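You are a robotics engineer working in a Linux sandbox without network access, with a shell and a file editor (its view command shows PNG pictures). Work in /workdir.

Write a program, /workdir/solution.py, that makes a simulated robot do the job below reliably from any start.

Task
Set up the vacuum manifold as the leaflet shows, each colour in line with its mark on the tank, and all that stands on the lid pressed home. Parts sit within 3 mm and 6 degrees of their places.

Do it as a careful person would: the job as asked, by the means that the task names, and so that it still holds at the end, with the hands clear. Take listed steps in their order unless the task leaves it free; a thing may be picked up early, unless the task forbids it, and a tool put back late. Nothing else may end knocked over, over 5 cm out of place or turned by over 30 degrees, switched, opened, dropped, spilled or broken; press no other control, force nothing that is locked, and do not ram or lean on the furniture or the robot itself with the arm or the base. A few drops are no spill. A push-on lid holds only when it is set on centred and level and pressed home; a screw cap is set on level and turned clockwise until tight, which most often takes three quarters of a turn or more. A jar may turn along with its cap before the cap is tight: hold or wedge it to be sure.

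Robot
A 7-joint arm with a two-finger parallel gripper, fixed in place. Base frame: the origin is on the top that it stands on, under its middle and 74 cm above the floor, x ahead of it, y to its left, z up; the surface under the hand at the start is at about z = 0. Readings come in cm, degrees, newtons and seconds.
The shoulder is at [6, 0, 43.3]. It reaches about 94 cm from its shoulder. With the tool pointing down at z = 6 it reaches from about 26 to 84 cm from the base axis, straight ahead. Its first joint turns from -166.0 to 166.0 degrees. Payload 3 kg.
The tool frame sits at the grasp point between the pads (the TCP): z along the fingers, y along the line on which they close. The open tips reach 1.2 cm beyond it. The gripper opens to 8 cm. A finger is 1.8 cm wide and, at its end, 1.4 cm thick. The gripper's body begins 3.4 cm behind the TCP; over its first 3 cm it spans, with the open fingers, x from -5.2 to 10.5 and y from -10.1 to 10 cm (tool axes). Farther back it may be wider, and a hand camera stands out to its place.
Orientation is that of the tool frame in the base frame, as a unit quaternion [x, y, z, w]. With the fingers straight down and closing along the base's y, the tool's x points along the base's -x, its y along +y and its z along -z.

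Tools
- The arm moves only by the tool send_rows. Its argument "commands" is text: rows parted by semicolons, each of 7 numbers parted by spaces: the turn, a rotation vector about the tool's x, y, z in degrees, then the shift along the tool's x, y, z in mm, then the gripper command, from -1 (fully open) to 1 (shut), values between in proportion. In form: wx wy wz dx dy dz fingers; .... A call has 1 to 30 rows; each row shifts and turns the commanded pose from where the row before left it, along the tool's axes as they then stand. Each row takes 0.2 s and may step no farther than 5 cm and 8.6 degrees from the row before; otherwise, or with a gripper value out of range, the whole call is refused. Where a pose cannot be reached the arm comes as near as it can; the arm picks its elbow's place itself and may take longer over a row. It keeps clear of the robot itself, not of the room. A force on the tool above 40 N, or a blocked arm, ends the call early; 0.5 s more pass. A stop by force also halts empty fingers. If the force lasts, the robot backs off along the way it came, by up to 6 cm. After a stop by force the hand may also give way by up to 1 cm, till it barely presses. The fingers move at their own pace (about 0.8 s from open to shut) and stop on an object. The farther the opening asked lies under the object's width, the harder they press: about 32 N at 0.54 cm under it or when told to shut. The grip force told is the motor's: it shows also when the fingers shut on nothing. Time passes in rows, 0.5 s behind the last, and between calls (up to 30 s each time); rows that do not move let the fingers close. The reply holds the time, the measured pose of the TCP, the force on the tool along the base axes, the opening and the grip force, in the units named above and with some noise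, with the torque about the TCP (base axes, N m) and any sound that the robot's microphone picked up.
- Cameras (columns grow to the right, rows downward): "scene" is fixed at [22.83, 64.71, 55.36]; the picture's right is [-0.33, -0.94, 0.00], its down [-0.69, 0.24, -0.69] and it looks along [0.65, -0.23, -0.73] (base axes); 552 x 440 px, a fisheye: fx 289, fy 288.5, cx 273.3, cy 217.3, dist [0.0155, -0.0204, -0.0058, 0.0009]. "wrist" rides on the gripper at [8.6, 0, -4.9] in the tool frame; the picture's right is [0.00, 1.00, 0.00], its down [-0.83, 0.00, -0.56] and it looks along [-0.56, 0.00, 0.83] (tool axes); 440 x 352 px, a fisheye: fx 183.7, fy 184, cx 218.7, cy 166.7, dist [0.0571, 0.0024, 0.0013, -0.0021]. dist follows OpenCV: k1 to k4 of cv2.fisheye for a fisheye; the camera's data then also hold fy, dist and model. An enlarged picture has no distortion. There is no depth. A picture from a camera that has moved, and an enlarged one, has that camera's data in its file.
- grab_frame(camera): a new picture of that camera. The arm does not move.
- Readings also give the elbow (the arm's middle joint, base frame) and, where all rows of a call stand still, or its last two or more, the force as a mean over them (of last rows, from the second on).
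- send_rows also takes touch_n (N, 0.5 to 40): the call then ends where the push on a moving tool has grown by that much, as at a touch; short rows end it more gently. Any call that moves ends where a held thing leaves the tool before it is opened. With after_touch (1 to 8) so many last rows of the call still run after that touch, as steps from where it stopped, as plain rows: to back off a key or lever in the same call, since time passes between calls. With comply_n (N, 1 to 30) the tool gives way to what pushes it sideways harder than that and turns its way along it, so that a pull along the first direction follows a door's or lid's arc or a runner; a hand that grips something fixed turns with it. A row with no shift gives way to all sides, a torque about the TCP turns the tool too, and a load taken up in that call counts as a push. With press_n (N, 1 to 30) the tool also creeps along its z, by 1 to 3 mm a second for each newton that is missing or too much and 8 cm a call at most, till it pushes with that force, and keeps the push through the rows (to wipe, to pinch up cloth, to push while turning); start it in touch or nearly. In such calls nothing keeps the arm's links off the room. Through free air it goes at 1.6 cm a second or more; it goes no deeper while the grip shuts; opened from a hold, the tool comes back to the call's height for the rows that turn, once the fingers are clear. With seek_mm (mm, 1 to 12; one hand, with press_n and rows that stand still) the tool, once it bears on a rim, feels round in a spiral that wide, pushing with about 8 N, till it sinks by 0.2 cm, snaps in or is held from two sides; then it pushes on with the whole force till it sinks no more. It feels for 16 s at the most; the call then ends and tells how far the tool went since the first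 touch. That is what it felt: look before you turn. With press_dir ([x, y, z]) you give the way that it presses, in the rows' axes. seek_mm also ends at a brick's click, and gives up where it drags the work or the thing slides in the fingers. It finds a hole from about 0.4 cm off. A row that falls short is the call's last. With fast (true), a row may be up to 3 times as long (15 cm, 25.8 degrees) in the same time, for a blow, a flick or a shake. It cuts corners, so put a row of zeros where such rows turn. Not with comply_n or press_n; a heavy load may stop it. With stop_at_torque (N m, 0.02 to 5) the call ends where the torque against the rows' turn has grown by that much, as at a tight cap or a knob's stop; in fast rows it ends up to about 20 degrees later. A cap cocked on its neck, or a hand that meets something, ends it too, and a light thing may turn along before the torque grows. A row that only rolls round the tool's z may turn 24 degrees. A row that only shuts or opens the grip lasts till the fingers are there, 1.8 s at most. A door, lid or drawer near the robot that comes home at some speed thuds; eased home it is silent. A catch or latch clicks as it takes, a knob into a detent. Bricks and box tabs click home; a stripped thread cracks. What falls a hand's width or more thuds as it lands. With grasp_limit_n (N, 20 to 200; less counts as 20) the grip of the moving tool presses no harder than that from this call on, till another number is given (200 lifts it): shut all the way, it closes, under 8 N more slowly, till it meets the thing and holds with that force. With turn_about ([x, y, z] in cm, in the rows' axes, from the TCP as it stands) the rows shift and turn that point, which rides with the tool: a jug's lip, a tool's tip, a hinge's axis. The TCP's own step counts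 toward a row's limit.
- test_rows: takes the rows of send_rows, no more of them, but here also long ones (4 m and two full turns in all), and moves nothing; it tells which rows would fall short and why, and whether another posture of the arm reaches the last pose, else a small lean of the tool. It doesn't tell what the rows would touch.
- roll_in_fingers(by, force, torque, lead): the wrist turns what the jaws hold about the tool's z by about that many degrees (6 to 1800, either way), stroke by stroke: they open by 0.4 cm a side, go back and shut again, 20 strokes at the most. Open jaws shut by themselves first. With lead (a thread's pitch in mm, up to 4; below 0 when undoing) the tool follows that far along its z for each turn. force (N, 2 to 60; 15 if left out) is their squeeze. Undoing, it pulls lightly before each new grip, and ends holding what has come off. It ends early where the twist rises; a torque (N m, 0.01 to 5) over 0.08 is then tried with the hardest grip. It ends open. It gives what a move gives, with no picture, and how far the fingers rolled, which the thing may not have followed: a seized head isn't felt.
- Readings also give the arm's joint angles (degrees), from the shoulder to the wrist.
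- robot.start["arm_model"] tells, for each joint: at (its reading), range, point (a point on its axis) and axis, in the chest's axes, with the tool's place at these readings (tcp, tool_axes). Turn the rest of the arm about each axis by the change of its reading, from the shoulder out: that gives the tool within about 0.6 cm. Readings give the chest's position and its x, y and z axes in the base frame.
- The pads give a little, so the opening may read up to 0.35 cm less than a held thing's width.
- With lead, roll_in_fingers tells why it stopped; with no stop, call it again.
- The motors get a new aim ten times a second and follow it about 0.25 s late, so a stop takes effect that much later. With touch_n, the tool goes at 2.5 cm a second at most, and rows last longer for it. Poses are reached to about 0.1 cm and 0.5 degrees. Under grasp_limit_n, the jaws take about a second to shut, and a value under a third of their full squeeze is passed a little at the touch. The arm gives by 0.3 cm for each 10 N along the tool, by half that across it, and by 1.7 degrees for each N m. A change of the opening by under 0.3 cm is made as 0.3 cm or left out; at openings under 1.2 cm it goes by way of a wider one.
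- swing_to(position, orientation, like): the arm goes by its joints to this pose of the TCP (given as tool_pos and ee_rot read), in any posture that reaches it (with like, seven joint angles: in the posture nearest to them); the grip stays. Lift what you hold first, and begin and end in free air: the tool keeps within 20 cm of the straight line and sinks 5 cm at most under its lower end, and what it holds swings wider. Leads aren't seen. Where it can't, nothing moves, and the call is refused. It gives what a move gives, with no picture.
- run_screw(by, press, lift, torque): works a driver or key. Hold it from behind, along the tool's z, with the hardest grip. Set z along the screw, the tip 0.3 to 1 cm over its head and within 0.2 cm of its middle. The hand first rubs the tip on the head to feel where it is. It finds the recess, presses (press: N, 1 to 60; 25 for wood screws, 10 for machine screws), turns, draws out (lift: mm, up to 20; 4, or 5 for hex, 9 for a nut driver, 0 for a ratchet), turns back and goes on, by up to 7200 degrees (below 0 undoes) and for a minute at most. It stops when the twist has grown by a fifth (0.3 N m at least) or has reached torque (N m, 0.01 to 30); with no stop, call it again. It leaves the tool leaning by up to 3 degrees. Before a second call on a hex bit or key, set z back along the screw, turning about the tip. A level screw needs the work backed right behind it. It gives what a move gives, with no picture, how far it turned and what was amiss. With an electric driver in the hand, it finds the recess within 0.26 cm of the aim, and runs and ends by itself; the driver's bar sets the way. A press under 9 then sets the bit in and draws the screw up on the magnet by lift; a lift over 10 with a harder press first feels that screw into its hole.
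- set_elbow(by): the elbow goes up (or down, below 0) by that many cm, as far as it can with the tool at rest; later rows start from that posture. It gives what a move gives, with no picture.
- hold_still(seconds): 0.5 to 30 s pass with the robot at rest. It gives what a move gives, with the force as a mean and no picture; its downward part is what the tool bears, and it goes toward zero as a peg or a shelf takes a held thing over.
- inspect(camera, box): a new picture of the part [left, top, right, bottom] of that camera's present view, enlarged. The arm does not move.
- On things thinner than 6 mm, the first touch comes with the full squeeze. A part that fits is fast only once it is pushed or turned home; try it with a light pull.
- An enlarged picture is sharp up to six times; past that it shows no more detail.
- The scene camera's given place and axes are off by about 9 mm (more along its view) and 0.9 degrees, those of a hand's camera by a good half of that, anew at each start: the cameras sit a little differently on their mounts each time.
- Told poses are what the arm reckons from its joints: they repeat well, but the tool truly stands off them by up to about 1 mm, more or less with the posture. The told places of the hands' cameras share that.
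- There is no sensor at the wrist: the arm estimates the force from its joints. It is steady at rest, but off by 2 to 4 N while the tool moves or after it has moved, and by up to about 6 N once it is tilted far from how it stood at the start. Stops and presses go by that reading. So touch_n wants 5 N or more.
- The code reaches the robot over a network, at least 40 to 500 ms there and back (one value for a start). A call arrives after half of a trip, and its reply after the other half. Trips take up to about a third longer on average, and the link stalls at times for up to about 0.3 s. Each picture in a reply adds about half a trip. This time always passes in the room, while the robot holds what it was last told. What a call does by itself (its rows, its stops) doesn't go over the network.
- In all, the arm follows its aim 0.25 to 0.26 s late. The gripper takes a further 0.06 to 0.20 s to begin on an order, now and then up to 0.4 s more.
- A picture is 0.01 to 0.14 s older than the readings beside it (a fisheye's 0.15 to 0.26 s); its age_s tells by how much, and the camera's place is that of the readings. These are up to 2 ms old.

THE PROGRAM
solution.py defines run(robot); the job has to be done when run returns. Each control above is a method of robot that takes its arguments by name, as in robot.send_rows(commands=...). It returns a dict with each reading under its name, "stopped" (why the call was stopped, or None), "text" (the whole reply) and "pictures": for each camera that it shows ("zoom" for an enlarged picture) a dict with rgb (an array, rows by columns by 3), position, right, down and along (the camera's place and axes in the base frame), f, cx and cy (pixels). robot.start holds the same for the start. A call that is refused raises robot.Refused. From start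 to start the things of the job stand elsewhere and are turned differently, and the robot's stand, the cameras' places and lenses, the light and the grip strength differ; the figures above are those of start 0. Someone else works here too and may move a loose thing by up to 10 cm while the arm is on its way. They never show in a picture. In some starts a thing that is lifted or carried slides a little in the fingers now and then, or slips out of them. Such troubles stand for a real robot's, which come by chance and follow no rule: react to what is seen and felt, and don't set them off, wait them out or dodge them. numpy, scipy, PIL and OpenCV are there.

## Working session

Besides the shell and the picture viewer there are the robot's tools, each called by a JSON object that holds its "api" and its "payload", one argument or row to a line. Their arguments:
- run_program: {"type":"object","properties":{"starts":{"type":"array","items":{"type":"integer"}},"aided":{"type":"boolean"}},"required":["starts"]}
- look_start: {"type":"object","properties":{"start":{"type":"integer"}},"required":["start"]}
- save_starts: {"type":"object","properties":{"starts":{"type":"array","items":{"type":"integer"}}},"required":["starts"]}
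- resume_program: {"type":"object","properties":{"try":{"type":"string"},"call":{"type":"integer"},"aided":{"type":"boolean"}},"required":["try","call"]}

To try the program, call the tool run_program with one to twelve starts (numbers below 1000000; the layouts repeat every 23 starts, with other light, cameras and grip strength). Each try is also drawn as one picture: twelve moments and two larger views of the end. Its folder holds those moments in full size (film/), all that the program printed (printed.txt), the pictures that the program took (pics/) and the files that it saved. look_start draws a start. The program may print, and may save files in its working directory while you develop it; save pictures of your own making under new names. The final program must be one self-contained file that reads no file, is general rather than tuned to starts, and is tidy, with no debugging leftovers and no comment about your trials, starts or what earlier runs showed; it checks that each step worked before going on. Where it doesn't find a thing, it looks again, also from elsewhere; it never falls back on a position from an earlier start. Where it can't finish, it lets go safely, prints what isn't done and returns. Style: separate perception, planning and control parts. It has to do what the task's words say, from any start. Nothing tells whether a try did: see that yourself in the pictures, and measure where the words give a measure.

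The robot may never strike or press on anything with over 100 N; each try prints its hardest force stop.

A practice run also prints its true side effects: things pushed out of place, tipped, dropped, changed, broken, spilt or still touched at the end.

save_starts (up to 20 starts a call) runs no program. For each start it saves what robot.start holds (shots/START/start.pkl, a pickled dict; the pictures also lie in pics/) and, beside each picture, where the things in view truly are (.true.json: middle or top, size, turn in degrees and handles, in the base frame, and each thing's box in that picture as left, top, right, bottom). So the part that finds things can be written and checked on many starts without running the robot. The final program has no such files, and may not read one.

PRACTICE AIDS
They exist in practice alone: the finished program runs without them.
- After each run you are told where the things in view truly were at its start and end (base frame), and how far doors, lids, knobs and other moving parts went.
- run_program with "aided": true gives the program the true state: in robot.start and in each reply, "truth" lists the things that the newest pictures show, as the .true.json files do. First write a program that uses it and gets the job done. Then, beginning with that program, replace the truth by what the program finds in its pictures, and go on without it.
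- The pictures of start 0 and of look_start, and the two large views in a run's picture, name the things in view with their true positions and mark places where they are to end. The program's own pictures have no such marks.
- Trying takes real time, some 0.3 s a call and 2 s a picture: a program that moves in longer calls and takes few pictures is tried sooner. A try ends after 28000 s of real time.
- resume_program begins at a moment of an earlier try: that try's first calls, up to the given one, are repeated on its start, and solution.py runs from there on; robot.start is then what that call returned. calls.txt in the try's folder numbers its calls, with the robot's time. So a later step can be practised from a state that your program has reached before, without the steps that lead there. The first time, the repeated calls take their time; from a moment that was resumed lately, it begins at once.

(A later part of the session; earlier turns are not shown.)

```bash
cd /workdir; wc -l src/*.py dev/*; cat src/a_base.py src/b_models.py
```

```text
   169 src/a_base.py
   311 src/b_models.py
   270 src/c_percept.py
   224 src/d_plan.py
   122 src/e_control.py
   385 src/f_job.py
    25 dev/an1.py
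     9 dev/an2.py
    16 dev/an3.py
    53 dev/an4.py
     9 dev/an4b.py
     4 dev/build.sh
    61 dev/core0.py
    22 dev/e1.py
    28 dev/e2.py
    31 dev/e3.py
    15 dev/e4.py
    18 dev/e5.py
    25 dev/e6.py
    96 dev/explib.py
   161 dev/hooks.py
    22 dev/lay.py
    82 dev/meas.py
    20 dev/meas2.py
    13 dev/meas3.py
    18 dev/meas4.py
    28 dev/meas5.py
    19 dev/mont.py
     3 dev/show.sh
     9 dev/t_col.py
    17 dev/t_hand.py
    17 dev/t_held.py
    18 dev/t_ik.py
    41 dev/t_plan.py
     7 dev/t_prof.py
    15 dev/t_ptr.py
    26 dev/t_search.py
    11 dev/t_tank.py
    10 dev/v2.py
    10 dev/v3.py
    14 dev/v4.py
     9 dev/v5.py
    24 dev/view.py
     6 dev/x_short.py
    20 dev/x_stats.py
    13 dev/x_turn.py
  2526 total
"""Sets up the vacuum manifold as its leaflet shows.

The carrier goes into the tank, the vials into the carrier and the lid onto the tank; then
the gauge, the stoppers, the taps and the cartridges are pressed home on the lid.

Lengths are in cm. A pose is a 4 x 4 matrix. The frame of the tank, the carrier and the lid
has x towards the blue end and y away from the side that bears the tank's colour marks.
"""
import heapq
import itertools
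from collections import namedtuple

import cv2
import numpy as np
from scipy.spatial.transform import Rotation


class Trouble(Exception):
    """A step did not work; it may be tried again."""


class Dropped(Trouble):
    """The fingers no longer hold what they held."""


class Lost(Trouble):
    """A thing is not where it was last seen."""

    def __init__(self, thing):
        super().__init__(f"the {thing.name} is not where it was")
        self.thing = thing


class Stuck(Exception):
    """The job cannot be carried on."""


# ======================================================================================
# Geometry
# ======================================================================================

SHOULDER = np.array([6.0, 0.0])


def shift(x=0.0, y=0.0, z=0.0, yaw=0.0):
    """An upright pose; yaw is in degrees."""
    c, s = np.cos(np.radians(yaw)), np.sin(np.radians(yaw))
    return np.array([[c, -s, 0, x], [s, c, 0, y], [0, 0, 1, z], [0, 0, 0, 1.0]])


def nudge(step):
    """The pose made of a shift and a rotation vector in degrees."""
    pose = shift(*step[:3])
    pose[:3, :3] = cv2.Rodrigues(np.radians(np.asarray(step[3:6], float)))[0]
    return pose


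def step_between(start, end):
    """The shift and the rotation vector that lead from one pose to another, in its axes."""
    between = invert(start) @ end
    turn = Rotation.from_matrix(between[:3, :3]).as_rotvec(degrees=True)
    return np.r_[between[:3, 3], turn]


def invert(pose):
    return np.linalg.inv(pose)


def apply(pose, points):
    return np.asarray(points, float) @ pose[:3, :3].T + pose[:3, 3]


def raised(pose, by):
    return shift(z=by) @ pose


def at_height(pose, z):
    return raised(pose, z - pose[2, 3])


def wrapped(angle, middle=0.0):
    return (angle - middle + 180) % 360 - 180 + middle


def yaw_of(pose):
    return np.degrees(np.arctan2(pose[1, 0], pose[0, 0]))


def tilt_of(pose):
    return np.degrees(np.arccos(np.clip(pose[2, 2], -1, 1)))


def hand_pose(point, heading, lean=0.0):
    """The tool at a point, its camera facing the heading, its fingers leaning that way."""
    return shift(*point, heading) @ nudge([0, 0, 0, 0, 180 - lean, 0])


def heading_of(hand):
    return np.degrees(np.arctan2(-hand[0, 1], hand[1, 1]))


def to_polar(hand):
    """Radius and azimuth about the shoulder, height, the wrist's twist and the lean."""
    x, y = hand[:2, 3] - SHOULDER
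    azimuth, heading = np.degrees(np.arctan2(y, x)), heading_of(hand)
    fingers = (shift(yaw=-heading) @ hand)[:3, 2]
    return np.array([np.hypot(x, y), azimuth, hand[2, 3], wrapped(azimuth - heading, -45),
                     np.degrees(np.arctan2(fingers[0], -fingers[2]))])


def from_polar(radius, azimuth, z, twist=0.0, lean=0.0):
    x, y = SHOULDER + radius * shift(yaw=azimuth)[:2, 0]
    return hand_pose([x, y, z], azimuth - twist, lean)


class Block:
    """A box or a post that the hand must keep off. Unless it is clear it blocks the view."""

    def __init__(self, pose, half, rounding=0.0, clear=False):
        self.pose, self.half = pose, np.asarray(half, float)
        self.rounding, self.clear = rounding, clear

    @classmethod
    def box(cls, x, y, half_x, half_y, bottom, top, rounding=0.0):
        return cls(shift(x, y, (bottom + top) / 2), [half_x, half_y, (top - bottom) / 2], rounding)

    @classmethod
    def post(cls, x, y, radius, bottom, top):
        return cls.box(x, y, radius, radius, bottom, top, radius)

    def placed(self, pose):
        return Block(pose @ self.pose, self.half, self.rounding, self.clear)

    def corners(self):
        return apply(self.pose, np.array(list(itertools.product((-1, 1), repeat=3))) * self.half)

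    def skin(self, spacing):
        """Points on the block's faces."""
        lines = [np.linspace(-h, h, int(np.ceil(2 * h / spacing)) + 1) for h in self.half]
        grid = np.stack(np.meshgrid(*lines), -1).reshape(-1, 3)
        grid = grid[np.isclose(np.abs(grid), self.half).any(1)]
        if self.rounding:
            reach = np.linalg.norm(grid[:, :2], axis=1, keepdims=True)
            grid[:, :2] *= self.rounding / np.maximum(reach, self.rounding)
        return apply(self.pose, grid)

    def distance(self, points):
        """How far each point lies outside the block."""
        local = self.pose[:3, :3].T @ (points - self.pose[:3, 3]).T
        x, y, z = np.maximum(np.abs(local) - self.half[:, None]
                             + [[self.rounding], [self.rounding], [0]], 0)
        return np.sqrt(np.maximum(np.sqrt(x * x + y * y) - self.rounding, 0) ** 2 + z * z)

    def hides(self, points, eye):
        """Which points the block hides from an eye; those on its own faces stay visible."""
        local, half = invert(self.pose), self.half - 0.1
        points = apply(local, points)
        ray = apply(local, eye) - points + 1e-9
        first, second = (-half - points) / ray, (half - points) / ray
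        enter, leave = np.minimum(first, second).max(1), np.maximum(first, second).min(1)
        if self.rounding:
            square = (ray[:, :2] ** 2).sum(1)
            middle = -(points[:, :2] * ray[:, :2]).sum(1) / square
            chord = middle ** 2 + (half[0] ** 2 - (points[:, :2] ** 2).sum(1)) / square
            chord = np.sqrt(np.maximum(chord, 0))
            enter, leave = np.maximum(enter, middle - chord), np.minimum(leave, middle + chord)
        return np.maximum(enter, 0) < np.minimum(leave, 1)


# ======================================================================================
# Models: the measures of the kit and of the robot, and the edges that a camera sees
# ======================================================================================

TONES = {name: np.array(weights, float) for name, weights in dict(
    red=(1, -1, 0), yellow=(.5, .5, -1), green=(-1, 1, 0), blue=(-1, 0, 1),
    white=(0, 0, 1), light=(.4, .4, .2), dark=(-.4, -.4, -.2), any=(0, 0, 0)).items()}
HUES = dict(red=2, yellow=48, green=130, blue=215)
STATIONS = dict(red=-6.8, yellow=-3.6, green=3.6, blue=6.8)
END_PORTS = (-10.0, 10.0)
TRAY_COLUMNS, TRAY_ROW, TRAY_TOP = (-7.5, -2.5, 2.5, 7.5), 2.75, 1.8
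TANK_FLOOR, TANK_RIM, MARK_HEIGHT = 1.2, 8.6, 1.65
CARRIER_FLOOR, CARRIER_TOP = 0.4, 3.2
LID_SPIGOT, LID_TOP, PORT_TOP, SOCKET_TOP = 0.6, 1.8, 2.7, 3.8

# height: from foot to top; entry: how deep the foot goes into its seat; grip: the height
# of the TCP over the foot; lean_rise: what it grows by for each degree that the hand leans;
# width: between the pads; push: the force, in N, under which it slides in; slack: how far
# short of home it may then stand; snaps: it is a push fit; keyed: its turn matters.
Kind = namedtuple("Kind", "name height entry grip lean_rise width push slack snaps keyed")
CARRIER = Kind("carrier", 6.4, TANK_RIM - TANK_FLOOR, 6.2, 0.005, 1.3, 7, 0.45, False, True)
VIAL = Kind("vial", 5.8, CARRIER_TOP - CARRIER_FLOOR, 5.8, 0.02, 1.6, 7, 0.45, False, False)
LID = Kind("lid", SOCKET_TOP, LID_SPIGOT, 3.3, 0.01, 2.44, 7, 0.18, False, True)
GAUGE = Kind("gauge", 3.7, 1.1, 3.2, 0.0, 3.95, 7, 0.4, True, True)
STOPPER = Kind("stopper", 2.5, 0.8, 2.3, 0.01, 1.26, 7, 0.3, True, False)
TAP = Kind("tap", 3.8, 0.8, 3.65, 0.01, 1.26, 7, 0.3, True, True)
CARTRIDGE = Kind("cartridge", 6.6, 0.8, 5.5, 0.0, 1.56, 14, 0.35, True, False)
COLOURED_BANDS = {VIAL: (4.0, 5.4), TAP: (2.4, 3.7), CARTRIDGE: (3.2, 6.2)}

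SHOULDER_HEIGHT, ARM_LENGTHS, ELBOW_OFFSET = 43.3, (31.6, 38.4), 8.25
WRIST_OFFSET, HAND_LENGTH, FINGER_TIP, CAMERA_OFFSET = 8.8, 20.7, 1.2, 8.6
JOINT_RANGES = np.array([[-160, 160], [-96, 96], [-160, 160], [36, 172.5], [-120, 120],
                         [-30, 175], [-204, 114]])
STAND_PLATE = Block.box(-2.6, 4.3, 17.4, 17.4, 6.7, 10.0)
STAND = [STAND_PLATE, Block.post(0, 0, 11.0, 0, 6.7), Block.post(*SHOULDER, 8.5, 10.0, 50.0)]
HAND_BODY = [Block.box(0, 0, 2.1, 10.3, -11.5, -3.4), Block.box(-4.2, 0, 1.1, 2.0, -8.8, -4.4),
             Block(nudge([9.45, 0, -6.6, 0, -34, 0]), [1.7, 2.0, 1.3])]


def finger_blocks(opening):
    """The pads and the slanting shanks of the two fingers, in the tool frame."""
    blocks = []
    for side in (-1, 1):
        blocks.append(Block.box(0, side * (opening / 2 + 0.73), 0.9, 0.73, -0.7, 1.2))
        blocks.append(Block(nudge([0, side * (opening / 2 + 1.8), -1.7, side * 33, 0, 0]),
                            [1.05, 0.35, 1.25]))
    return blocks


Samples = namedtuple("Samples", "points tangents outward tones")


class Outline:
    """Points on a thing's edges. Each has a tone that is stronger inside than outside."""

    def __init__(self):
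        self.rows = np.zeros((0, 5, 3))
        self.tubes = []

    def _add(self, points, tangents, outward, tone, facing):
        columns = np.broadcast_arrays(points, tangents, outward, tone, facing)
        self.rows = np.concatenate([self.rows, np.stack(columns, 1)])
        return self

    @staticmethod
    def _circle(x, y, z, radius, count):
        angles = np.arange(count) * 2 * np.pi / count
        radial = np.c_[np.cos(angles), np.sin(angles), np.zeros(count)]
        return [x, y, z] + radius * radial, np.cross([0, 0, 1], radial), radial

    def disc(self, x, y, z, radius, tone, count=24, far_only=False):
        """The border of a level disc."""
        points, tangents, radial = self._circle(x, y, z, radius, count)
        return self._add(points, tangents, radial, tone, [0, 0, 0.2] - radial * far_only)

    def hem(self, z, radius, tone, way, count=40):
        """The lower (way -1) or upper (way 1) border of a band round the z axis."""
        points, tangents, radial = self._circle(0, 0, z, radius, count)
        return self._add(points, tangents, [0, 0, way], tone, radial)

    def line(self, start, end, outward, tone, count, facing=(0, 0, 0)):
        start, end = np.array(start, float), np.array(end, float)
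        points = np.linspace(start, end, count + 2)[1:-1]
        return self._add(points, (end - start) / np.linalg.norm(end - start), outward, tone, facing)

    def rectangle(self, half_x, half_y, z, tone, facing=0, counts=(22, 12)):
        """The border of a level plate; facing 1 keeps its near sides, -1 its far sides."""
        for side in (-1, 1):
            across, along = np.array([0, side, 0]), np.array([side, 0, 0])
            self.line([-half_x, side * half_y, z], [half_x, side * half_y, z], across, tone,
                      counts[0], facing * across)
            self.line([side * half_x, -half_y, z], [side * half_x, half_y, z], along, tone,
                      counts[1], facing * along)
        return self

    def tube(self, bottom, top, radius, tone, count=8):
        """The two flanks of a cylinder round the z axis."""
        self.tubes.append((np.eye(4), np.linspace(bottom, top, count + 2)[1:-1], radius, tone))
        return self

    def join(self, other, pose):
        rows = other.rows.copy()
        rows[:, 0] = apply(pose, rows[:, 0])
        rows[:, [1, 2, 4]] = rows[:, [1, 2, 4]] @ pose[:3, :3].T
        self.rows = np.concatenate([self.rows, rows])
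        self.tubes += [(pose @ tube[0],) + tube[1:] for tube in other.tubes]
        return self

    def seen_from(self, eye):
        """The samples that face an eye, given in the thing's frame."""
        sight = eye - self.rows[:, 0]
        sight /= np.linalg.norm(sight, axis=1, keepdims=True)
        grazing = np.where(np.abs(self.rows[:, 2, 2]) > 0.5, 0.2, 0.0)
        rows = [self.rows[(self.rows[:, 4] * sight).sum(1) >= grazing, :4]]
        for pose, heights, radius, tone in self.tubes:
            x, y, _ = apply(invert(pose), eye)
            if np.hypot(x, y) < 3 * radius:
                continue
            for side in (-1, 1):
                angle = np.arctan2(y, x) + side * np.arccos(radius / np.hypot(x, y))
                outward = pose[:3, :3] @ [np.cos(angle), np.sin(angle), 0]
                points = pose[:3, 3] + radius * outward + np.outer(heights, pose[:3, 2])
                rows.append(np.stack(np.broadcast_arrays(points, pose[:3, 2], outward, tone), 1))
        return Samples(*np.concatenate(rows).transpose(1, 0, 2))


class Thing:
    """Something on the bench. It stands by itself, or at a seat on its holder."""

    def __init__(self, name, outline, blocks, level, kind=None, colour=None):
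        self.name, self.outline, self.own_blocks, self.level = name, outline, blocks, level
        self.kind, self.colour = kind, colour
        self.holder, self.seat = None, None

    @property
    def pose(self):
        if self.holder is None or self.seat is None:
            return self.seat
        return self.holder.pose @ self.seat

    def put(self, pose, holder=None):
        self.holder = holder
        self.seat = pose if holder is None or pose is None else invert(holder.pose) @ pose

    def seen_at(self, pose):
        """Notes a new place; whatever bears the thing has moved along with it."""
        if self.holder is None:
            self.seat = pose
        else:
            self.holder.seen_at(pose @ invert(self.seat))

    def root(self):
        """What stands on the bench and bears the thing."""
        return self if self.holder is None else self.holder.root()

    def landmark(self):
        """The large thing that shows best where this one stands: itself or what bears it."""
        large = self.kind in (None, CARRIER, LID)
        return self if large or self.holder is None else self.holder.landmark()

    def depth(self):
        """How far the thing has to rise to come free of what holds it."""
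        return 0.0 if self.holder is None else self.holder.level - self.seat[2, 3]

    def blocks(self, pose=None):
        pose = self.pose if pose is None else pose
        return [] if pose is None else [block.placed(pose) for block in self.own_blocks]

    def corners(self, pose=None):
        return np.concatenate([block.corners() for block in self.blocks(pose)])


def make_tank():
    outline = Outline().rectangle(11.7, 4.0, TANK_RIM, TONES["dark"])
    outline.rectangle(11.0, 3.3, TANK_RIM, TONES["light"])
    blocks = [Block.box(0, 0, 12.5, 5.0, 0, 0.8), Block.box(13.1, 0, 1.5, 0.8, 5.0, 7.0)]
    for side in (-1, 1):
        blocks.append(Block.box(0, side * 3.65, 11.7, 0.35, TANK_RIM - 0.6, TANK_RIM))
        blocks.append(Block.box(side * 11.35, 0, 0.35, 4.0, TANK_RIM - 0.6, TANK_RIM))
        for wall in (Block.box(0, side * 3.65, 11.7, 0.35, 0.8, TANK_RIM - 0.6),
                     Block.box(side * 11.35, 0, 0.35, 4.0, 0.8, TANK_RIM - 0.6)):
            blocks.append(Block(wall.pose, wall.half, clear=True))
    return Thing("tank", outline, blocks, TANK_RIM)


def colour_rings(z, outer, inner):
    outline = Outline()
    for colour, x in STATIONS.items():
        outline.disc(x, 0, z, outer, TONES[colour]).disc(x, 0, z, inner, -TONES[colour], 18)
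    return outline


def make_carrier():
    outline = colour_rings(CARRIER_TOP, 1.5, 0.95)
    outline.rectangle(10.8, 2.9, CARRIER_TOP, TONES["white"], -1, (14, 6))
    blocks = [Block.box(0, 0, 10.8, 3.1, 0, CARRIER_TOP),
              Block.box(0, 0, 1.1, 0.65, CARRIER_TOP, CARRIER.height)]
    return Thing("carrier", outline, blocks, CARRIER_TOP, CARRIER)


def make_lid():
    outline = colour_rings(LID_TOP, 1.42, 0.87)
    outline.rectangle(11.7, 3.98, LID_TOP, TONES["white"], -1, (14, 6))
    blocks = [Block.box(0, 0, 11.7, 4.0, 0, LID_TOP), Block.post(0, 0, 1.22, LID_TOP, SOCKET_TOP)]
    for x in (*STATIONS.values(), *END_PORTS):
        outline.disc(x, 0, PORT_TOP - 0.08, 0.21, TONES["dark"], 8)
        blocks.append(Block.post(x, 0, 0.55, LID_TOP, PORT_TOP - 0.03))
    return Thing("lid", outline, blocks, LID_TOP, LID)


def make_part(kind, colour=None):
    """A small part, in a frame at its foot."""
    outline, tone = Outline(), TONES.get(colour)
    if kind is VIAL:
        outline.tube(3.8, 5.6, 0.81, tone).hem(3.8, 0.81, tone, -1).hem(5.6, 0.81, tone, 1)
        blocks = [Block.post(0, 0, 0.8, 0, 5.8)]
    elif kind is TAP:
        outline.tube(0.8, 1.5, 0.63, tone, 4).tube(2.4, 3.8, 0.63, tone, 6)
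        outline.hem(0.8, 0.63, tone, -1).disc(0, 0, 3.8, 0.63, tone, 24, True)
        outline.disc(0, 0, 3.72, 0.21, -tone, 10)
        blocks = [Block.post(0, 0, 0.63, 0.8, 3.8), Block.box(0, -0.35, 0.35, 1.2, 1.5, 2.2),
                  Block.box(0, -1.35, 0.8, 0.15, 1.55, 2.15)]
    elif kind is CARTRIDGE:
        outline.tube(2.8, 6.0, 0.78, tone, 12).hem(2.8, 0.78, tone, -1)
        outline.disc(0, 0, 6.65, 0.635, -tone).disc(0, 0, 6.65, 1.0, tone, 24, True)
        blocks = [Block.post(0, 0, 0.78, 0.8, 6.4), Block.post(0, 0, 1.0, 6.4, 6.65)]
    elif kind is STOPPER:
        outline.tube(0.9, 2.4, 0.63, TONES["dark"]).hem(0.85, 0.63, TONES["dark"], -1)
        outline.disc(0, 0, 2.45, 0.63, TONES["dark"], 24, True)
        blocks = [Block.post(0, 0, 0.63, 0.8, 2.5)]
    else:
        outline.disc(0, 0, 3.8, 1.84, TONES["white"], 32)
        blocks = [Block.post(0, 0, 2.0, 2.0, 3.75), Block.post(0, 0, 0.6, 1.1, 2.0)]
    name = kind.name if colour is None else f"{colour} {kind.name}"
    return Thing(name, outline, blocks, kind.height, kind, colour)


def lever_outline():
    """A tap's lever from above: the handle and the barrel that bears it."""
    tone, z = TONES["any"], 1.85
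    outline = Outline().line([-0.75, -1.35, z], [0.75, -1.35, z], [0, -1, 0], tone, 12)
    for side in (-1, 1):
        outline.line([side * 0.35, -1.05, z], [side * 0.75, -1.05, z], [0, 1, 0], tone, 4)
        outline.line([side * 0.75, -1.35, z], [side * 0.75, -1.05, z], [side, 0, 0], tone, 3)
        outline.line([side * 0.35, -1.05, z], [side * 0.35, -0.7, z], [side, 0, 0], tone, 3)
    return outline


def needle_outline():
    """The red needle on the gauge's dial."""
    needle = Outline()
    for side in (-1, 1):
        needle.line([0.1, side * 0.05, 3.8], [1.3, side * 0.05, 3.8], [0, side, 0], TONES["red"], 12)
    return Outline().join(needle, shift(yaw=-45))


POINTERS = {TAP: lever_outline(), GAUGE: needle_outline()}


def make_tray():
    outline = Outline().rectangle(10.0, 5.0, TRAY_TOP, TONES["dark"], -1, (26, 16))
    return Thing("tray", outline, [Block.box(0, 0, 10.0, 5.0, 0, TRAY_TOP)], TRAY_TOP)


def tray_row(side, depth, columns=TRAY_COLUMNS):
    return [shift(x, side * TRAY_ROW, TRAY_TOP - depth) for x in columns]


TRAY_PLANS = {
    "vial tray": {VIAL: tray_row(1, 1.4), TAP: tray_row(-1, TAP.entry)},
    "cartridge tray": {CARTRIDGE: tray_row(1, CARTRIDGE.entry),
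                       STOPPER: tray_row(-1, STOPPER.entry, TRAY_COLUMNS[:2]),
                       GAUGE: tray_row(-1, GAUGE.entry, [6.0])},
}


class Bench:
    """All that is known of the things and of their places."""

    def __init__(self):
        self.tank, self.carrier, self.lid = make_tank(), make_carrier(), make_lid()
        self.trays = []
        self.things = [self.tank, self.carrier, self.lid]

    def parts(self, kind, colour=None):
        return [thing for thing in self.things if thing.kind is kind and thing.colour == colour]

    def family(self, thing):
        """The thing and all that it bears."""
        borne = [self.family(other) for other in self.things if other.holder is thing]
        return sum(borne, [thing])

    def held(self):
        return [thing for thing in self.things
                if thing.holder is not None and not isinstance(thing.holder, Thing)]

    def blocks(self, without=()):
        """The blocks of all that stands, the robot's own stand among it."""
        without = [*without, *self.held()]
        return STAND + [block for thing in self.things if thing not in without
                        for block in thing.blocks()]

    def outline(self, thing):
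        """The edges of the thing and of all that sits on it without play, in its frame."""
        outline = Outline().join(thing.outline, np.eye(4))
        for other in self.things:
            if other.holder is thing and thing not in (self.tank, self.carrier):
                outline.join(self.outline(other), other.seat)
        return outline
```

```bash
cd /workdir; cat src/c_percept.py
```

```text
# ======================================================================================
# Perception
# ======================================================================================

class Picture:
    """One picture of the hand camera, with the camera's told pose and its lens.

    The riders are the blocks of the hand, and of what it held, when it was taken.
    """

    def __init__(self, data, riders=()):
        self.data, self.riders = data, list(riders)
        self.image = cv2.GaussianBlur(data["rgb"].astype(np.float32), (0, 0), 0.8)
        self.told = shift(*data["position"])
        axes = np.array([data["right"], data["down"], data["along"]]).T
        self.told[:3, :3] = Rotation.from_matrix(axes).as_matrix()

    def project(self, points):
        """The pixels of points given in the camera's frame."""
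        lens = self.data
        if "dist" in lens:
            radius = np.hypot(points[:, 0], points[:, 1]) + 1e-9
            angle = np.minimum(np.arctan2(radius, points[:, 2]), 1.5)
            scale = angle * np.polyval([*lens["dist"][::-1], 1], angle ** 2) / radius
        else:
            scale = 1 / np.maximum(points[:, 2], 1e-3)
        focal = [lens["f"], lens.get("fy", lens["f"])]
        return points[:, :2] * scale[:, None] * focal + [lens["cx"], lens["cy"]]

    def shows(self, pixels, border=4):
        rows, columns = self.image.shape[:2]
        inside = ((pixels > border) & (pixels < [columns - border - 1, rows - border - 1])).all(1)
        if "dist" in self.data:
            off_centre = np.linalg.norm(pixels - [self.data["cx"], self.data["cy"]], axis=1)
            inside &= off_centre < 1.15 * self.data["f"]
        return inside

    def sample(self, pixels):
        """The colours at an array of pixels that has two leading axes."""
        return cv2.remap(self.image, pixels.astype(np.float32), None, cv2.INTER_LINEAR,
                         borderMode=cv2.BORDER_REPLICATE)


def unhidden(points, eye, blocks):
    free = np.ones(len(points), bool)
    for block in blocks:
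        if not block.clear:
            free &= ~block.hides(points, eye)
    return free


# strength: the contrast of each edge, in units of the least that counts as an edge.
Edges = namedtuple("Edges", "points pixels normals strength")


def find_edges(picture, outline, blocks, in_camera, reach):
    """Looks for each visible sample's edge within so many pixels of where it should be."""
    eye = invert(in_camera)[:3, 3]
    samples = outline.seen_from(eye)
    pixels = picture.project(apply(in_camera, samples.points))
    visible = picture.shows(pixels) & unhidden(samples.points, eye, blocks)
    if not visible.any():
        return Edges(np.zeros((0, 3)), np.zeros((0, 2)), np.zeros((0, 2)), np.zeros(0))
    points, tangents, outward, tones = (column[visible] for column in samples)
    pixels = pixels[visible]
    along = picture.project(apply(in_camera, points + 0.02 * tangents)) - pixels
    along /= np.linalg.norm(along, axis=1, keepdims=True) + 1e-12
    normals = along[:, ::-1] * [1, -1]
    out = picture.project(apply(in_camera, points + 0.02 * outward)) - pixels
    normals *= np.sign((normals * out).sum(1, keepdims=True))

    offsets = np.arange(-reach - 1.5, reach + 1.6, 0.5)
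    across = pixels[:, None] + offsets[:, None] * normals[:, None]
    colours = sum(picture.sample(across + k * along[:, None]) for k in (-1.5, 0, 1.5)) / 3
    change = colours[:, :-2] - colours[:, 2:]
    fall = np.where(tones.any(1, keepdims=True), (change * tones[:, None]).sum(2),
                    0.6 * np.linalg.norm(change, axis=2))
    before, middle, after = fall[:, :-2], fall[:, 1:-1], fall[:, 2:]
    peaks = np.where((middle >= before) & (middle > after), middle, 0)
    best = (peaks * np.exp(-0.5 * (offsets[2:-2] / reach) ** 2)).argmax(1)
    pick = np.arange(len(points)), best
    curve = np.minimum(before[pick] - 2 * middle[pick] + after[pick], -1e-6)
    offset = offsets[2:-2][best] + np.clip(0.25 * (before[pick] - after[pick]) / curve, -.25, .25)
    floor = 1.0 + 0.012 * colours.mean((1, 2))
    return Edges(points, pixels + offset[:, None] * normals, normals, peaks[pick] / floor)


Sight = namedtuple("Sight", "picture outline blocks in_camera")
Fit = namedtuple("Fit", "values support count")


def fit_edges(sights, spread, reaches):
    """Finds the values for which the outlines lie on the pictures' edges.

    Each sight's in_camera(values) is its thing's pose in the camera's frame; spread says
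    how far from zero each value may be. The support is the share of the visible edges that
    agree, counted apart for the thing's x and y, whichever is the less.
    """
    spread = np.r_[spread, 0.5]
    values = np.zeros(len(spread))

    def misses(values, edges):
        return np.concatenate([
            ((sight.picture.project(apply(sight.in_camera(values), seen.points)) - seen.pixels)
             * seen.normals).sum(1) for sight, seen in zip(sights, edges)]) + values[-1]

    for reach in reaches:
        edges = [find_edges(*sight[:3], sight.in_camera(values), reach) for sight in sights]
        found = np.concatenate([seen.strength > 1 for seen in edges])
        if found.sum() < 8:
            return Fit(values[:-1], 0.0, 0)
        miss = misses(values, edges)
        slopes = np.array([misses(values + 1e-3 * unit, edges) - miss
                           for unit in np.eye(len(values))]).T / 1e-3
        step = np.zeros(len(values))
        for scale in np.geomspace(reach, max(0.5, reach / 6), 10):
            weights = found / (1 + ((miss + slopes @ step) / scale) ** 2) / (2 * scale) ** 2
            normal = slopes.T @ (weights[:, None] * slopes) + np.diag(spread ** -2.0)
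            step = -np.linalg.solve(normal, slopes.T @ (weights * miss) + values / spread ** 2)
        values = values + step
    tolerance = np.concatenate([np.full(len(seen.points), 0.9 + sight.picture.data["f"] / 700)
                                for sight, seen in zip(sights, edges)])
    agree = found & (np.abs(miss + slopes @ step) < tolerance)
    pull = slopes[:, :2] ** 2 * np.concatenate([
        (apply(sight.in_camera(values), seen.points) ** 2).sum(1, keepdims=True)
        / sight.picture.data["f"] ** 2 for sight, seen in zip(sights, edges)])
    support = (pull[agree].sum(0) / (pull.sum(0) + 0.04 * pull.sum() + 1e-9)).min()
    return Fit(values[:-1], support, int(agree.sum()))


def search_plane(picture, camera, outline, height, centre, radius, count):
    """The likeliest upright poses of a flat outline in a level plane, best first."""
    cell = 0.4
    margin = int(13 / cell)
    size = 2 * int(radius / cell) + 1
    line = (np.arange(size + 2 * margin) - size // 2 - margin) * cell
    grid = np.stack(np.meshgrid(centre[0] + line, centre[1] + line, [height]), -1).reshape(-1, 3)
    in_camera = apply(invert(camera), grid)
    pixels = picture.project(in_camera)
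    shown = (picture.shows(pixels) & (in_camera[:, 2] > 0)).reshape(len(line), len(line))
    plane = picture.sample(pixels.reshape(len(line), len(line), 2))
    floor = 0.2 * cv2.blur(plane.mean(2), (3, 3)) + 6
    ways = np.arange(16) * np.pi / 8
    samples = outline.seen_from(np.array([0, 0, 1e3]))
    tones, tone_of = np.unique(samples.tones, axis=0, return_inverse=True)
    replies = []
    for tone in tones:
        channel = plane @ tone.astype(np.float32)
        dx, dy = (cv2.Sobel(channel, -1, *order, scale=-0.25) for order in ((1, 0), (0, 1)))
        gain = shown / (np.hypot(dx, dy) + floor)
        replies.append([cv2.dilate(((dx * np.cos(way) + dy * np.sin(way)) * gain).astype("f"),
                                   cv2.getStructuringElement(cv2.MORPH_CROSS, (3, 3)))
                        for way in ways])
    yaws = np.arange(0, 360, 3.0)
    best, best_yaw = np.full((size, size), -1, "f"), np.zeros((size, size))
    for yaw in yaws:
        cells = np.rint(apply(shift(yaw=yaw), samples.points)[:, :2] / cell).astype(int) + margin
        outward = np.arctan2(samples.outward[:, 1], samples.outward[:, 0]) + np.radians(yaw)
        score = np.zeros((size, size), "f")
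        for (x, y), way, tone in zip(cells, np.rint(outward * 8 / np.pi) % 16, tone_of.ravel()):
            score += replies[tone][int(way)][y:y + size, x:x + size]
        best_yaw[score > best] = yaw
        np.maximum(best, score, out=best)
    places = []
    for _ in range(count):
        row, column = np.unravel_index(best.argmax(), best.shape)
        places.append((centre[0] + line[column + margin], centre[1] + line[row + margin],
                       best_yaw[row, column]))
        cv2.circle(best, (int(column), int(row)), int(2.5 / cell), -1, -1)
    return places


def colour_shares(picture, camera, points):
    """For each of the kit's colours, the share of the points that show it."""
    pixels = picture.project(apply(invert(camera), points))
    hue, saturation, value = cv2.cvtColor(picture.sample(pixels[None]), cv2.COLOR_RGB2HSV)[0].T
    vivid = picture.shows(pixels) & (saturation > 0.5) & (value > 20)
    return {colour: np.mean(vivid & (np.abs(wrapped(hue - middle)) < width))
            for (colour, middle), width in zip(HUES.items(), (20, 16, 45, 35))}


class Eye:
    """The hand camera: takes pictures and fits the models to them."""

    def __init__(self, robot, arm, bench):
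        self.robot, self.arm, self.bench = robot, arm, bench
        self.lens = Picture(robot.start["pictures"]["wrist"])
        self.in_hand = invert(arm.pose) @ self.lens.told
        self.mount = np.eye(4)

    def camera(self, picture):
        return picture.told @ self.mount

    def _picture(self, reply, name):
        self.arm.listen(reply)
        hand = [block.placed(self.arm.pose)
                for block in HAND_BODY[:1] + finger_blocks(self.arm.opening)]
        return Picture(reply["pictures"][name],
                       hand + [block for thing in self.bench.held() for block in thing.blocks()])

    def wide(self):
        return self._picture(self.robot.grab_frame(camera="wrist"), "wrist")

    def zoom(self, points):
        """An enlarged picture that takes in the points, as far as the lens allows."""
        camera = self.arm.pose @ self.in_hand @ self.mount
        pixels = self.lens.project(apply(invert(camera), points))
        centre = np.array([self.lens.data["cx"], self.lens.data["cy"]])
        pixels = np.clip(pixels, centre - [180, 152], centre + [180, 105])
        box = [int(side) for side in (*(pixels.min(0) - 8), *(pixels.max(0) + 9))]
        return self._picture(self.robot.inspect(camera="wrist", box=box), "zoom")

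    def zoom_at(self, point, radius):
        return self.zoom(Block(shift(*point), [radius, radius, 1.0]).corners())

    def fit(self, pictures, outline, pose, blocks, spread, reach, pivot=None):
        """The pose near the given one that suits the pictures, and how well it does.

        The spread is given along and about the axes of the pivot, the reach in cm.
        """
        def sight(picture):
            to_camera = invert(self.camera(picture)) @ pivot
            hiding = [block.placed(invert(pose)) for block in blocks + picture.riders]
            return Sight(picture, outline, hiding, lambda values: to_camera @ nudge(values) @ rest)

        pivot = pose if pivot is None else pivot
        rest = invert(pivot) @ pose
        distance = np.linalg.norm((self.camera(pictures[-1]) - pivot)[:3, 3])
        first = max(3.0, reach * pictures[-1].data["f"] / distance)
        reaches = [first, *np.geomspace(first, 2.5, 2 + int(np.log2(first / 2.5) * 1.5)), 2.5]
        fit = fit_edges([sight(picture) for picture in pictures], spread, reaches)
        return pivot @ nudge(fit.values) @ rest, fit

    def sweep(self, picture, outline, pose, blocks, turns):
        """The pose, turned about its own z by one of the angles, that shows the most edges."""
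        def score(turned):
            hiding = [block.placed(invert(turned)) for block in blocks]
            edges = find_edges(picture, outline, hiding, to_camera @ turned, 1.5)
            return (edges.strength / (edges.strength + 3)).sum() / (len(edges.points) + 8)

        to_camera = invert(self.camera(picture))
        return max((pose @ shift(yaw=turn) for turn in turns), key=score)

    def search(self, picture, outline, level, base, blocks, centre, radius, count=4):
        """Poses of a thing that stands at the base height, anywhere round the centre."""
        results = []
        for x, y, yaw in search_plane(picture, self.camera(picture), outline, base + level,
                                      centre, radius, count):
            results.append(self.fit([picture], outline, shift(x, y, base, yaw), blocks,
                                    [2, 2, 0.3, 0.02, 0.02, 5], 0.6))
        return sorted(results, key=lambda result: -result[1].support)

    def calibrate(self, pictures, tank):
        """Works out how the camera sits on its mount from pictures of the tank's rim."""
        def sight(picture):
            blocks = self.bench.blocks([tank]) + picture.riders
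            return Sight(picture, tank.outline, [block.placed(invert(pose)) for block in blocks],
                         lambda values: invert(picture.told @ mount @ nudge(values[3:9]))
                         @ pose @ shift(values[0], values[1], 0, values[2]))

        pose, mount = at_height(tank.pose, 0), self.mount
        fit = fit_edges([sight(picture) for picture in pictures],
                        [1, 1, 2, .6, .6, .6, .8, .8, .8], [16, 16, 12, 8, 6, 4, 3, 2.5, 2.5])
        if fit.support < 0.7:
            return False
        self.mount = mount @ nudge(fit.values[3:9])
        tank.put(pose @ shift(fit.values[0], fit.values[1], 0, fit.values[2]))
        return True
```

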